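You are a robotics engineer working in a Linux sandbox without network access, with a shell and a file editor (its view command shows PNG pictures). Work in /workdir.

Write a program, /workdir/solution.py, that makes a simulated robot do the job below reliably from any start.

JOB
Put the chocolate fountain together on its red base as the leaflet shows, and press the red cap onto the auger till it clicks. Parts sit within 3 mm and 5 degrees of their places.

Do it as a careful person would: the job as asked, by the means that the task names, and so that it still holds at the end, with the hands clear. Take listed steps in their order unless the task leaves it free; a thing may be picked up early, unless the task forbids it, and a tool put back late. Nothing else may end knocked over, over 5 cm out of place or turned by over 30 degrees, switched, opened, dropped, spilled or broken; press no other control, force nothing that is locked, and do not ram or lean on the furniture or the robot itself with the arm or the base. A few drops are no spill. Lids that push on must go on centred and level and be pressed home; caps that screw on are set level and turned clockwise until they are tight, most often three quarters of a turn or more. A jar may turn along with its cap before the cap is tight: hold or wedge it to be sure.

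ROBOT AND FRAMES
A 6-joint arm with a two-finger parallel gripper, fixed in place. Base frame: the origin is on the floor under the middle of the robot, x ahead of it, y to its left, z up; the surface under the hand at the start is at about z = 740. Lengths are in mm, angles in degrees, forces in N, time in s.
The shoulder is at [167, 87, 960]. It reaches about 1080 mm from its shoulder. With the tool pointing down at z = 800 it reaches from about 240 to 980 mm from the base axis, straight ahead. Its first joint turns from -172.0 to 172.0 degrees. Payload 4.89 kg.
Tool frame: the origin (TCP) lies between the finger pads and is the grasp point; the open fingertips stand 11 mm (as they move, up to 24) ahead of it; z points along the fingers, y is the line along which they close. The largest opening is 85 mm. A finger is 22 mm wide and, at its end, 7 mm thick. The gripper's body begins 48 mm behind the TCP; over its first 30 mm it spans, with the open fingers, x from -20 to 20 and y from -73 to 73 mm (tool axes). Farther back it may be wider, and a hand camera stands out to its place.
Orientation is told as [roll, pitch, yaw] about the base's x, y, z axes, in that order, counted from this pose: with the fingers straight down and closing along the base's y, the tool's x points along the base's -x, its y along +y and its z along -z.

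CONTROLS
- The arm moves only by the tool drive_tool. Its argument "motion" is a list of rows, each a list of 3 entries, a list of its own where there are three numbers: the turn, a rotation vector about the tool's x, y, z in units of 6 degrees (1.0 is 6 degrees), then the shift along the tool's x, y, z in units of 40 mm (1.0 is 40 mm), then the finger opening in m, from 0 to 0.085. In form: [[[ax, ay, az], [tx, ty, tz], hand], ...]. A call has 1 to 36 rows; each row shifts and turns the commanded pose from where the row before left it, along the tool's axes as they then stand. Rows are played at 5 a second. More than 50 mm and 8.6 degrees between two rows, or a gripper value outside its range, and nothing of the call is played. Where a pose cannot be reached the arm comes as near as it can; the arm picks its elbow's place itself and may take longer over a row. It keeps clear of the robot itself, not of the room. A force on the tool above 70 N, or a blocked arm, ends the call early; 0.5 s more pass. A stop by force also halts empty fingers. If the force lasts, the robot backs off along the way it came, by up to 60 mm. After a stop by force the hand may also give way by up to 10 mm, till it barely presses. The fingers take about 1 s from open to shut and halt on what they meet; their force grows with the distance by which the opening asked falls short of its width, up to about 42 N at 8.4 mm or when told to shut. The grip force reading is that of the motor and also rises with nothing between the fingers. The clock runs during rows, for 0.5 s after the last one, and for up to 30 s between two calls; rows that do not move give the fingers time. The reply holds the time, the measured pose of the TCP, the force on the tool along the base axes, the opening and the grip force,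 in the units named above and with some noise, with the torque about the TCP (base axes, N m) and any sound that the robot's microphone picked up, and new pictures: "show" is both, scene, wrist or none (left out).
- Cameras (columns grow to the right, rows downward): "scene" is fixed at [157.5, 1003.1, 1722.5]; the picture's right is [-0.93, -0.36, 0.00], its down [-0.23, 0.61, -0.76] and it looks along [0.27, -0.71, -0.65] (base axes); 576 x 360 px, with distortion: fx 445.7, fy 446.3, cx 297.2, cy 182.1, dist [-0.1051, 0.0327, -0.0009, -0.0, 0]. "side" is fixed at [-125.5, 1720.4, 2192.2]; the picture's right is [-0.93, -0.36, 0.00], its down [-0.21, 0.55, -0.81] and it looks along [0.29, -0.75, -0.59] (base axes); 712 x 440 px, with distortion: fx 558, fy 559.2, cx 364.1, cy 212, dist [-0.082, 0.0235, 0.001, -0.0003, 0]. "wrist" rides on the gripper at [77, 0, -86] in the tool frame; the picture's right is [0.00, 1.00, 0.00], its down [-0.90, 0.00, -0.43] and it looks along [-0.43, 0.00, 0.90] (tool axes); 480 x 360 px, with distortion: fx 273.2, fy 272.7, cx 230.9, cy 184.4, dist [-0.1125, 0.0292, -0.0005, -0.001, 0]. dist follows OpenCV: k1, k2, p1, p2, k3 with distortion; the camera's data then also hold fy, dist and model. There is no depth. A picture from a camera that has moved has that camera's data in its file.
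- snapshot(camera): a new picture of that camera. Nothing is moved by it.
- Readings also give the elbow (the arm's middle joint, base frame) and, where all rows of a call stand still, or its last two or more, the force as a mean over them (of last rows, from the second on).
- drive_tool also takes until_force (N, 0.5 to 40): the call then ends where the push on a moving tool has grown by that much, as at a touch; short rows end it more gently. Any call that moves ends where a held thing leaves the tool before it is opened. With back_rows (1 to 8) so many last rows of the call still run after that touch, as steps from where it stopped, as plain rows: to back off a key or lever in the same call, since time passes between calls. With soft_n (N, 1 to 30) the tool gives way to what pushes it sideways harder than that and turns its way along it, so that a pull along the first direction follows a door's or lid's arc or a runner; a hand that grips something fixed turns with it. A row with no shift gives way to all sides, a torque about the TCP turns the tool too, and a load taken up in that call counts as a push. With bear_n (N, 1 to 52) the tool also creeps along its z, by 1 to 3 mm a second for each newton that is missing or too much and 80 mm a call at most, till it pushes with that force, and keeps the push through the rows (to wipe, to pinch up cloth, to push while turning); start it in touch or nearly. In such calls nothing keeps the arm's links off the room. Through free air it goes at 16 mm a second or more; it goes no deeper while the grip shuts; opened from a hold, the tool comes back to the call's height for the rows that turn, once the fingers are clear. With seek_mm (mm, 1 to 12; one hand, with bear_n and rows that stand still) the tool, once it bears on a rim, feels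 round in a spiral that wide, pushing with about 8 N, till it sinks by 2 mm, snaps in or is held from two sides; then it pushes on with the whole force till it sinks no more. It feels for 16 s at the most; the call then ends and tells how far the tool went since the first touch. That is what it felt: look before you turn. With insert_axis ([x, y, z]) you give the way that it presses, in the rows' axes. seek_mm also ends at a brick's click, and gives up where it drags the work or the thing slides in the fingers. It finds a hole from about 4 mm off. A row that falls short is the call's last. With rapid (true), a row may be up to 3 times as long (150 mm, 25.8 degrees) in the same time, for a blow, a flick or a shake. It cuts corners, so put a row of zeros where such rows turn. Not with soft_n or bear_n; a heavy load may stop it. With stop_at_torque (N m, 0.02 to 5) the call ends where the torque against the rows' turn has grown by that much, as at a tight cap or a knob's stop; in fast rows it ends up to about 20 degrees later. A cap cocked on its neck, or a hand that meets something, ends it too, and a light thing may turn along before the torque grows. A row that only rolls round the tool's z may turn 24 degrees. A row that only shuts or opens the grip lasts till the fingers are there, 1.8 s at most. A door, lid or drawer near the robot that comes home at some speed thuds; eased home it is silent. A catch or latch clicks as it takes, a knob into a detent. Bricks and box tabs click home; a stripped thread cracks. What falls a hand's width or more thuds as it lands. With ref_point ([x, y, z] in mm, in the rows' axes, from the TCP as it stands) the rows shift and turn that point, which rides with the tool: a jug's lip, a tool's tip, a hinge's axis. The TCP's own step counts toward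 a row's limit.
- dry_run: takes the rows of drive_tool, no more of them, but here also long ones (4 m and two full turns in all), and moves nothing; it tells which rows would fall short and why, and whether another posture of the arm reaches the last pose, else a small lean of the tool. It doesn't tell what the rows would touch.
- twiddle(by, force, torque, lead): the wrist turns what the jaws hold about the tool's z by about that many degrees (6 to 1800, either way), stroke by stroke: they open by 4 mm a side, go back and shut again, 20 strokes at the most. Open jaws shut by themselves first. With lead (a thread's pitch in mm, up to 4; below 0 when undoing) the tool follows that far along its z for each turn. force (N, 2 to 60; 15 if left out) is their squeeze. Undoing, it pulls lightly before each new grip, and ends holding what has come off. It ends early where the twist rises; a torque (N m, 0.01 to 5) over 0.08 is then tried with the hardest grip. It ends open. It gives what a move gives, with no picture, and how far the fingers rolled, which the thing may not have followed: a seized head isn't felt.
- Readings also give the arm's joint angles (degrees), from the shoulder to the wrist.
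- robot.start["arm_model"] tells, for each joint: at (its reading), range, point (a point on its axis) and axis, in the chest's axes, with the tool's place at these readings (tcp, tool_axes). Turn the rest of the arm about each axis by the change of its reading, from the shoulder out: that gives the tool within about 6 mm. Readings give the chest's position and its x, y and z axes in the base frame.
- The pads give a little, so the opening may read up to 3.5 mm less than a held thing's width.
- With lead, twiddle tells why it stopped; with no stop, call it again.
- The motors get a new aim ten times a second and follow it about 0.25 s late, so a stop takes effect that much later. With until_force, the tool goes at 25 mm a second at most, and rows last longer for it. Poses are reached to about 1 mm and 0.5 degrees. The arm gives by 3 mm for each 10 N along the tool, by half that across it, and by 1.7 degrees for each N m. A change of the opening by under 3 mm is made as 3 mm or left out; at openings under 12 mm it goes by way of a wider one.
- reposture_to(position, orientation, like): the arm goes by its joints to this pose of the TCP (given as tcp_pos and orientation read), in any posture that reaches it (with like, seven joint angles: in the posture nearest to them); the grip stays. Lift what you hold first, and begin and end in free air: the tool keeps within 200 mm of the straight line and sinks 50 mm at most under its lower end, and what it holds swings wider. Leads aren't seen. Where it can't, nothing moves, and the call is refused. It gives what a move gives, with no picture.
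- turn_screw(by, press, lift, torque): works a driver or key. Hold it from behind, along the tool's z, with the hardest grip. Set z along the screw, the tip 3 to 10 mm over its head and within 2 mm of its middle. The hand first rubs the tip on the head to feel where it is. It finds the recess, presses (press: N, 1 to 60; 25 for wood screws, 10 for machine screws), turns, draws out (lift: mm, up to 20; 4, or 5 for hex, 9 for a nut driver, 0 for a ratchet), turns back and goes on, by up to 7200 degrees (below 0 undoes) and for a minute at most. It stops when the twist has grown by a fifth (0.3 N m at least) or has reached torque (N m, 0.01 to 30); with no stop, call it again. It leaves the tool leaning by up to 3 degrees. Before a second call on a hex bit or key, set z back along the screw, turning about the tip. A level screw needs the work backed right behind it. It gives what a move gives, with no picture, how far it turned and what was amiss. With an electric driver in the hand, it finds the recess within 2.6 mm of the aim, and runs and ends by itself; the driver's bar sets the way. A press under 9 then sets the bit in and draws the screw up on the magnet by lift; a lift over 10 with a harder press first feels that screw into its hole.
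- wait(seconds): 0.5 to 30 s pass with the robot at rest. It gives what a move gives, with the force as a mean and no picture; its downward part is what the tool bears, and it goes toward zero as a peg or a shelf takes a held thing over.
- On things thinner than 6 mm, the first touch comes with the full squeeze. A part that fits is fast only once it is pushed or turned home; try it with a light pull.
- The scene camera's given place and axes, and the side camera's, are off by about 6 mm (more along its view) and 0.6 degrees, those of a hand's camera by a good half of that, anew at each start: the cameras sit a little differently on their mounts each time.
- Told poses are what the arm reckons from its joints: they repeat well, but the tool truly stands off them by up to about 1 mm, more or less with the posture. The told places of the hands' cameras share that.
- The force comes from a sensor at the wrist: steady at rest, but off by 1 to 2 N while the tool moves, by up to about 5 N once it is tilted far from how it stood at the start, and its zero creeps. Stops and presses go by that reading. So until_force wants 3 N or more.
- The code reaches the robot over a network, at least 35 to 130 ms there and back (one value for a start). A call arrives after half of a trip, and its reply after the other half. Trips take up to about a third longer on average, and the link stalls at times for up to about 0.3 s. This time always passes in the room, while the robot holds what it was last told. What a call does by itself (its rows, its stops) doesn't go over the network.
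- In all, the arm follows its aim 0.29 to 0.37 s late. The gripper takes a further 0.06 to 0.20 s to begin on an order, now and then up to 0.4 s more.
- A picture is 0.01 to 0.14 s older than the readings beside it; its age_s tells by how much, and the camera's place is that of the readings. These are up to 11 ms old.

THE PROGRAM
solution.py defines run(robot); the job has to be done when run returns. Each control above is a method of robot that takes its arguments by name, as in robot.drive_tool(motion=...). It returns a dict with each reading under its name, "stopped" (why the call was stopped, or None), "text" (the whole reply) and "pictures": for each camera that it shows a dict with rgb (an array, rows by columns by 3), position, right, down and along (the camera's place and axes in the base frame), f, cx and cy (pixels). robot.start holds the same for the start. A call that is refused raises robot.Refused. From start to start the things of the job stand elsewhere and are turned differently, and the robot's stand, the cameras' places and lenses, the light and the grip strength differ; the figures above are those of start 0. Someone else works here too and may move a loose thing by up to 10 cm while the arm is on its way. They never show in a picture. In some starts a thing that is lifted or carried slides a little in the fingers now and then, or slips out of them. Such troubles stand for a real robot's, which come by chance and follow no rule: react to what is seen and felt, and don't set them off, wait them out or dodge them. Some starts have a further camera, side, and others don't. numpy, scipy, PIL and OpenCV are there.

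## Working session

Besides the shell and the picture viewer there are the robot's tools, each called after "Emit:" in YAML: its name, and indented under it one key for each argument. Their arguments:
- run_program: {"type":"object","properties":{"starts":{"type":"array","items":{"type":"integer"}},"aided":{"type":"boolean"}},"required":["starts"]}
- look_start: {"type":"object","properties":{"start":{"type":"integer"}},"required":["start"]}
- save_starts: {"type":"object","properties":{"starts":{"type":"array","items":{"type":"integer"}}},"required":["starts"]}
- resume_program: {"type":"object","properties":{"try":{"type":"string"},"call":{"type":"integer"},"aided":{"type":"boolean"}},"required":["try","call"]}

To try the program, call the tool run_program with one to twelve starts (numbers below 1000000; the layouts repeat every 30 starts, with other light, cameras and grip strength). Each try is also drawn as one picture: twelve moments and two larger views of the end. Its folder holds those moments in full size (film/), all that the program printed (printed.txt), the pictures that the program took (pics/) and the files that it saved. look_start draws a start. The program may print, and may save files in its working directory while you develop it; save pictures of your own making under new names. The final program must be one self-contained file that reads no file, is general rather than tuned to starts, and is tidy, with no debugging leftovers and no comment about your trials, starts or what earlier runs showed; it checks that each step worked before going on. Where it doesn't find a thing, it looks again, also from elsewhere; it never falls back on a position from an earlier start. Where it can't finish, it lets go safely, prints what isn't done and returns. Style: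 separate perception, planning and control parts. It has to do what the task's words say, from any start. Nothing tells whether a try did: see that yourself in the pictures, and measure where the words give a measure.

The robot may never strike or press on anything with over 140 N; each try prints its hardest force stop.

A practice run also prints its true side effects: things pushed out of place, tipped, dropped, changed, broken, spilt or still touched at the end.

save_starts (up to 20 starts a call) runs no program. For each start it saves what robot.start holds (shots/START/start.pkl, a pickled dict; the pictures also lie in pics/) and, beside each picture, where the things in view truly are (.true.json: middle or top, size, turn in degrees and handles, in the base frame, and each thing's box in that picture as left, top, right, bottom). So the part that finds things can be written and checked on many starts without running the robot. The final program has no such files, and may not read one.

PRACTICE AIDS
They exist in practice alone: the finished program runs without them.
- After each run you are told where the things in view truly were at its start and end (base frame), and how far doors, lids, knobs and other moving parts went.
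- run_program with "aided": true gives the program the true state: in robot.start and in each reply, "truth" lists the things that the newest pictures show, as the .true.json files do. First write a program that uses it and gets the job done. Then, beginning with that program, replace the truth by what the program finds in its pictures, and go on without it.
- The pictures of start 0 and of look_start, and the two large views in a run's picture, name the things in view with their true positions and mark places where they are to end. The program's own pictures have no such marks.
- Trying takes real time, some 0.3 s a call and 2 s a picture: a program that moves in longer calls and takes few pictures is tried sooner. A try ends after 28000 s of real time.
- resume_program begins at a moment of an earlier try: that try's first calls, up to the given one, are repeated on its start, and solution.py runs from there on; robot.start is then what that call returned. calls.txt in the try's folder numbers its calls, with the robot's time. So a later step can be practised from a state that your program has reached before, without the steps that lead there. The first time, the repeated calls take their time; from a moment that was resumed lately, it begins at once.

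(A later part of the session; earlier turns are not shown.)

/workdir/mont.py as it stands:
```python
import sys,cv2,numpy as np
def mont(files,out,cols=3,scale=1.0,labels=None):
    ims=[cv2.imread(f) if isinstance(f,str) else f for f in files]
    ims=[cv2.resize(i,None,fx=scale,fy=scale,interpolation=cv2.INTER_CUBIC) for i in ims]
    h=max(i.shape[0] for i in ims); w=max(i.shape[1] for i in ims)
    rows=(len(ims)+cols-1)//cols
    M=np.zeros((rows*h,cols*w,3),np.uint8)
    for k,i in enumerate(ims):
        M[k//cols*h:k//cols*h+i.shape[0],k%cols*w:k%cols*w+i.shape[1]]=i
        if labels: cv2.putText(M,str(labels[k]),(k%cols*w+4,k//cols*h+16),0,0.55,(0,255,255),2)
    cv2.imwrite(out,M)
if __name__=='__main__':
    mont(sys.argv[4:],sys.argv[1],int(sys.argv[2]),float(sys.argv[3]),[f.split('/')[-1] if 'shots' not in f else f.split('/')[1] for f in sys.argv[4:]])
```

Emit:
run_program:
  starts: [3,4,10,14,23,28,2,7]
  aided: true

```text
start 3: the program ran to its end; ended at 173 s after 115 calls; force stops 0; side effects: none; picture: runs/008_start3/film.png
truly, at the start (base frame, mm): fountain base middle [555.0, 145.0, 789.0], turned 94.0 degrees; fountain basin middle [768.0, 484.0, 767.0], turned -84.0 degrees; auger middle [800.0, 275.0, 825.0], turned -90.0 degrees; fountain tower middle [711.0, 289.0, 820.0], turned -47.0 degrees; large tier middle [619.0, -176.0, 764.0], turned 100.0 degrees; middle tier middle [684.0, -35.0, 764.0], turned 176.0 degrees; small tier middle [558.0, -4.0, 763.0], turned 90.0 degrees; fountain crown middle [813.0, 78.0, 760.0], turned 57.0 degrees; auger cap middle [834.0, 364.0, 760.0], turned -145.0 degrees; dark draining board middle [705.0, 150.0, 754.0], turned -90.0 degrees
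truly, at the end (base frame, mm): fountain base middle [555.0, 145.0, 789.0], turned 94.0 degrees; fountain basin middle [768.0, 484.0, 767.0], turned -84.0 degrees; auger middle [800.0, 275.0, 825.0], turned -90.0 degrees; fountain tower middle [711.0, 289.0, 820.0], turned -47.0 degrees; large tier middle [619.0, -176.0, 764.0], turned 100.0 degrees; middle tier middle [684.0, -35.0, 764.0], turned 176.0 degrees; small tier middle [558.0, -4.0, 763.0], turned 90.0 degrees; fountain crown middle [813.0, 78.0, 760.0], turned 57.0 degrees; auger cap middle [834.0, 364.0, 760.0], turned -145.0 degrees; dark draining board middle [705.0, 150.0, 754.0], turned -90.0 degrees

start 4: the program ran to its end; ended at 168 s after 115 calls; force stops 0; side effects: none; picture: runs/008_start4/film.png
truly, at the start (base frame, mm): fountain base middle [570.0, 131.0, 793.0], turned 78.0 degrees; fountain basin middle [592.0, 495.0, 767.0], turned -174.0 degrees; auger middle [742.0, 294.0, 825.0], turned -89.0 degrees; fountain tower middle [846.0, 226.0, 808.0], turned 14.0 degrees; large tier middle [551.0, -198.0, 762.0], turned -142.0 degrees; middle tier middle [571.0, -21.0, 764.0], turned -11.0 degrees; small tier middle [737.0, -158.0, 764.0], turned 47.0 degrees; fountain crown middle [756.0, -44.0, 760.0], turned -150.0 degrees; auger cap middle [745.0, 152.0, 760.0], turned 164.0 degrees
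truly, at the end (base frame, mm): fountain base middle [570.0, 131.0, 793.0], turned 78.0 degrees; fountain basin middle [592.0, 495.0, 767.0], turned -174.0 degrees; auger middle [742.0, 294.0, 825.0], turned -89.0 degrees; fountain tower middle [846.0, 226.0, 808.0], turned 14.0 degrees; large tier middle [551.0, -198.0, 762.0], turned -142.0 degrees; middle tier middle [571.0, -21.0, 764.0], turned -11.0 degrees; small tier middle [737.0, -158.0, 764.0], turned 47.0 degrees; fountain crown middle [756.0, -44.0, 760.0], turned -150.0 degrees; auger cap middle [745.0, 152.0, 760.0], turned 164.0 degrees; dark draining board middle [650.0, 166.0, 754.0], turned -89.0 degrees

start 10: the program ran to its end; ended at 173 s after 115 calls; force stops 0; side effects: none; picture: runs/008_start10/film.png
truly, at the start (base frame, mm): fountain base middle [525.0, 61.0, 793.0], turned 68.0 degrees; fountain basin middle [484.0, 271.0, 767.0], turned 154.0 degrees; auger middle [681.0, 198.0, 825.0], turned -88.0 degrees; fountain tower middle [787.0, 86.0, 807.0], turned 41.0 degrees; large tier middle [622.0, -234.0, 764.0], turned 95.0 degrees; middle tier middle [527.0, -88.0, 764.0], turned -88.0 degrees; small tier middle [760.0, -270.0, 761.0], turned 62.0 degrees; fountain crown middle [643.0, -72.0, 760.0], turned 150.0 degrees; auger cap middle [764.0, -98.0, 751.0], turned 63.0 degrees
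truly, at the end (base frame, mm): fountain base middle [525.0, 61.0, 793.0], turned 68.0 degrees; fountain basin middle [484.0, 271.0, 767.0], turned 154.0 degrees; auger middle [681.0, 198.0, 825.0], turned -88.0 degrees; fountain tower middle [787.0, 86.0, 807.0], turned 41.0 degrees; large tier middle [622.0, -234.0, 764.0], turned 95.0 degrees; middle tier middle [527.0, -88.0, 764.0], turned -88.0 degrees; small tier middle [760.0, -270.0, 761.0], turned 62.0 degrees; fountain crown middle [643.0, -72.0, 760.0], turned 150.0 degrees; auger cap middle [764.0, -98.0, 751.0], turned 63.0 degrees; dark draining board middle [591.0, 70.0, 754.0], turned -88.0 degrees

start 14: the program ran to its end; ended at 171 s after 115 calls; force stops 0; side effects: none; picture: runs/008_start14/film.png
truly, at the start (base frame, mm): fountain base middle [456.0, -1.0, 790.0], turned 75.0 degrees; fountain basin middle [561.0, 365.0, 767.0], turned -4.0 degrees; auger middle [702.0, 123.0, 825.0], turned -93.0 degrees; fountain tower middle [590.0, -17.0, 820.0], turned 64.0 degrees; large tier middle [483.0, -283.0, 764.0], turned 78.0 degrees; middle tier middle [520.0, -147.0, 764.0], turned -93.0 degrees; small tier middle [615.0, -334.0, 764.0], turned -121.0 degrees; fountain crown middle [704.0, -86.0, 760.0], turned -96.0 degrees; auger cap middle [656.0, 103.0, 760.0], turned 138.0 degrees; dark draining board middle [599.0, 4.0, 754.0], turned -93.0 degrees; fountain leaflet middle [893.0, 10.0, 873.0], turned -93.0 degrees
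truly, at the end (base frame, mm): fountain base middle [456.0, -1.0, 790.0], turned 75.0 degrees; fountain basin middle [561.0, 365.0, 767.0], turned -4.0 degrees; auger middle [702.0, 123.0, 825.0], turned -93.0 degrees; fountain tower middle [590.0, -17.0, 820.0], turned 64.0 degrees; large tier middle [483.0, -283.0, 764.0], turned 78.0 degrees; middle tier middle [520.0, -147.0, 764.0], turned -93.0 degrees; small tier middle [615.0, -334.0, 764.0], turned -121.0 degrees; fountain crown middle [704.0, -86.0, 760.0], turned -96.0 degrees; auger cap middle [656.0, 103.0, 760.0], turned 138.0 degrees; dark draining board middle [599.0, 4.0, 754.0], turned -93.0 degrees

start 23: the program ran to its end; ended at 173 s after 115 calls; force stops 0; side effects: none; picture: runs/008_start23/film.png
truly, at the start (base frame, mm): fountain base middle [497.0, 175.0, 793.0], turned 17.0 degrees; fountain basin middle [489.0, 446.0, 767.0], turned 28.0 degrees; auger middle [694.0, 232.0, 825.0], turned -88.0 degrees; fountain tower middle [797.0, 77.0, 808.0], turned -82.0 degrees; large tier middle [459.0, -216.0, 762.0], turned 52.0 degrees; middle tier middle [542.0, -24.0, 764.0], turned 29.0 degrees; small tier middle [751.0, -271.0, 761.0], turned 65.0 degrees; fountain crown middle [671.0, 171.0, 760.0], turned 169.0 degrees; auger cap middle [686.0, -63.0, 760.0], turned 130.0 degrees; dark draining board middle [603.0, 104.0, 754.0], turned -88.0 degrees; fountain leaflet middle [894.0, 81.0, 873.0], turned -89.0 degrees
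truly, at the end (base frame, mm): fountain base middle [497.0, 175.0, 793.0], turned 17.0 degrees; fountain basin middle [489.0, 446.0, 767.0], turned 28.0 degrees; auger middle [694.0, 232.0, 825.0], turned -88.0 degrees; fountain tower middle [797.0, 77.0, 808.0], turned -82.0 degrees; large tier middle [459.0, -216.0, 762.0], turned 52.0 degrees; middle tier middle [542.0, -24.0, 764.0], turned 29.0 degrees; small tier middle [751.0, -271.0, 761.0], turned 65.0 degrees; fountain crown middle [671.0, 171.0, 760.0], turned 169.0 degrees; auger cap middle [686.0, -63.0, 760.0], turned 130.0 degrees; dark draining board middle [603.0, 104.0, 754.0], turned -88.0 degrees

start 28: the program ran to its end; ended at 178 s after 115 calls; force stops 0; side effects: none; picture: runs/008_start28/film.png
truly, at the start (base frame, mm): fountain base middle [660.0, 84.0, 793.0], turned 138.0 degrees; fountain basin middle [624.0, 300.0, 767.0], turned -155.0 degrees; auger middle [861.0, 186.0, 825.0], turned -91.0 degrees; fountain tower middle [890.0, 125.0, 820.0], turned -20.0 degrees; large tier middle [683.0, -275.0, 764.0], turned -40.0 degrees; middle tier middle [735.0, -98.0, 764.0], turned -11.0 degrees; small tier middle [861.0, -327.0, 763.0], turned 28.0 degrees; fountain crown middle [883.0, -136.0, 760.0], turned 94.0 degrees; auger cap middle [900.0, -49.0, 760.0], turned -129.0 degrees
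truly, at the end (base frame, mm): fountain base middle [660.0, 84.0, 793.0], turned 138.0 degrees; fountain basin middle [624.0, 300.0, 767.0], turned -155.0 degrees; auger middle [861.0, 186.0, 825.0], turned -91.0 degrees; fountain tower middle [890.0, 125.0, 820.0], turned -20.0 degrees; large tier middle [683.0, -275.0, 764.0], turned -40.0 degrees; middle tier middle [735.0, -98.0, 764.0], turned -11.0 degrees; small tier middle [861.0, -327.0, 763.0], turned 28.0 degrees; fountain crown middle [883.0, -136.0, 760.0], turned 94.0 degrees; auger cap middle [900.0, -49.0, 760.0], turned -129.0 degrees; dark draining board middle [765.0, 62.0, 754.0], turned -91.0 degrees

start 2: the program ran to its end; ended at 180 s after 115 calls; force stops 0; side effects: none; picture: runs/008_start2/film.png
truly, at the start (base frame, mm): fountain base middle [681.0, 62.0, 793.0], turned -91.0 degrees; fountain basin middle [664.0, 349.0, 767.0], turned -118.0 degrees; auger middle [802.0, 135.0, 825.0], turned -92.0 degrees; fountain tower middle [813.0, 53.0, 820.0], turned -69.0 degrees; large tier middle [627.0, -314.0, 764.0], turned 39.0 degrees; middle tier middle [579.0, -129.0, 764.0], turned 63.0 degrees; small tier middle [836.0, -305.0, 763.0], turned 106.0 degrees; fountain crown middle [759.0, -127.0, 760.0], turned 85.0 degrees; auger cap middle [893.0, -128.0, 751.0], turned 156.0 degrees; dark draining board middle [702.0, 14.0, 754.0], turned -92.0 degrees; fountain leaflet middle [1001.0, 19.0, 873.0], turned -89.0 degrees
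truly, at the end (base frame, mm): fountain base middle [681.0, 62.0, 793.0], turned -91.0 degrees; fountain basin middle [664.0, 349.0, 767.0], turned -118.0 degrees; auger middle [802.0, 135.0, 825.0], turned -92.0 degrees; fountain tower middle [813.0, 53.0, 820.0], turned -69.0 degrees; large tier middle [627.0, -314.0, 764.0], turned 39.0 degrees; middle tier middle [579.0, -129.0, 764.0], turned 63.0 degrees; small tier middle [836.0, -305.0, 763.0], turned 106.0 degrees; fountain crown middle [759.0, -127.0, 760.0], turned 85.0 degrees; auger cap middle [893.0, -128.0, 751.0], turned 156.0 degrees; dark draining board middle [702.0, 14.0, 754.0], turned -92.0 degrees

start 7: the program ran to its end; ended at 170 s after 115 calls; force stops 0; side effects: none; picture: runs/008_start7/film.png
truly, at the start (base frame, mm): fountain base middle [659.0, 33.0, 793.0], turned -92.0 degrees; fountain basin middle [627.0, 256.0, 767.0], turned -170.0 degrees; auger middle [803.0, 154.0, 825.0], turned -92.0 degrees; fountain tower middle [806.0, 234.0, 820.0], turned -92.0 degrees; large tier middle [649.0, -316.0, 764.0], turned -103.0 degrees; middle tier middle [561.0, -122.0, 764.0], turned -22.0 degrees; small tier middle [775.0, -271.0, 764.0], turned -92.0 degrees; fountain crown middle [748.0, -172.0, 760.0], turned 94.0 degrees; auger cap middle [788.0, -4.0, 760.0], turned -149.0 degrees
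truly, at the end (base frame, mm): fountain base middle [659.0, 33.0, 793.0], turned -92.0 degrees; fountain basin middle [627.0, 256.0, 767.0], turned -170.0 degrees; auger middle [803.0, 154.0, 825.0], turned -92.0 degrees; fountain tower middle [806.0, 234.0, 820.0], turned -92.0 degrees; large tier middle [649.0, -316.0, 764.0], turned -103.0 degrees; middle tier middle [561.0, -122.0, 764.0], turned -22.0 degrees; small tier middle [775.0, -271.0, 764.0], turned -92.0 degrees; fountain crown middle [748.0, -172.0, 760.0], turned 94.0 degrees; auger cap middle [788.0, -4.0, 760.0], turned -149.0 degrees; dark draining board middle [704.0, 32.0, 754.0], turned -92.0 degrees
```

```bash
cd /workdir; for d in runs/008_*; do echo $d $(ls $d/*.pkl | wc -l); done; python3 -c "
from mont import *
import pickle
def L(s,n): return pickle.load(open(f'runs/008_start{s}/{n}.pkl','rb'))['pic']['rgb'][:,:,::-1].copy()
N=[(s,'ov%d'%k) for s in (4,14,28) for k in range(4)]
mont([L(*n) for n in N],'v/a.png',4,1,N)
"
```

```text
runs/008_start10 32
runs/008_start14 32
runs/008_start2 32
runs/008_start23 32
runs/008_start28 32
runs/008_start3 32
runs/008_start4 32
runs/008_start7 32
```

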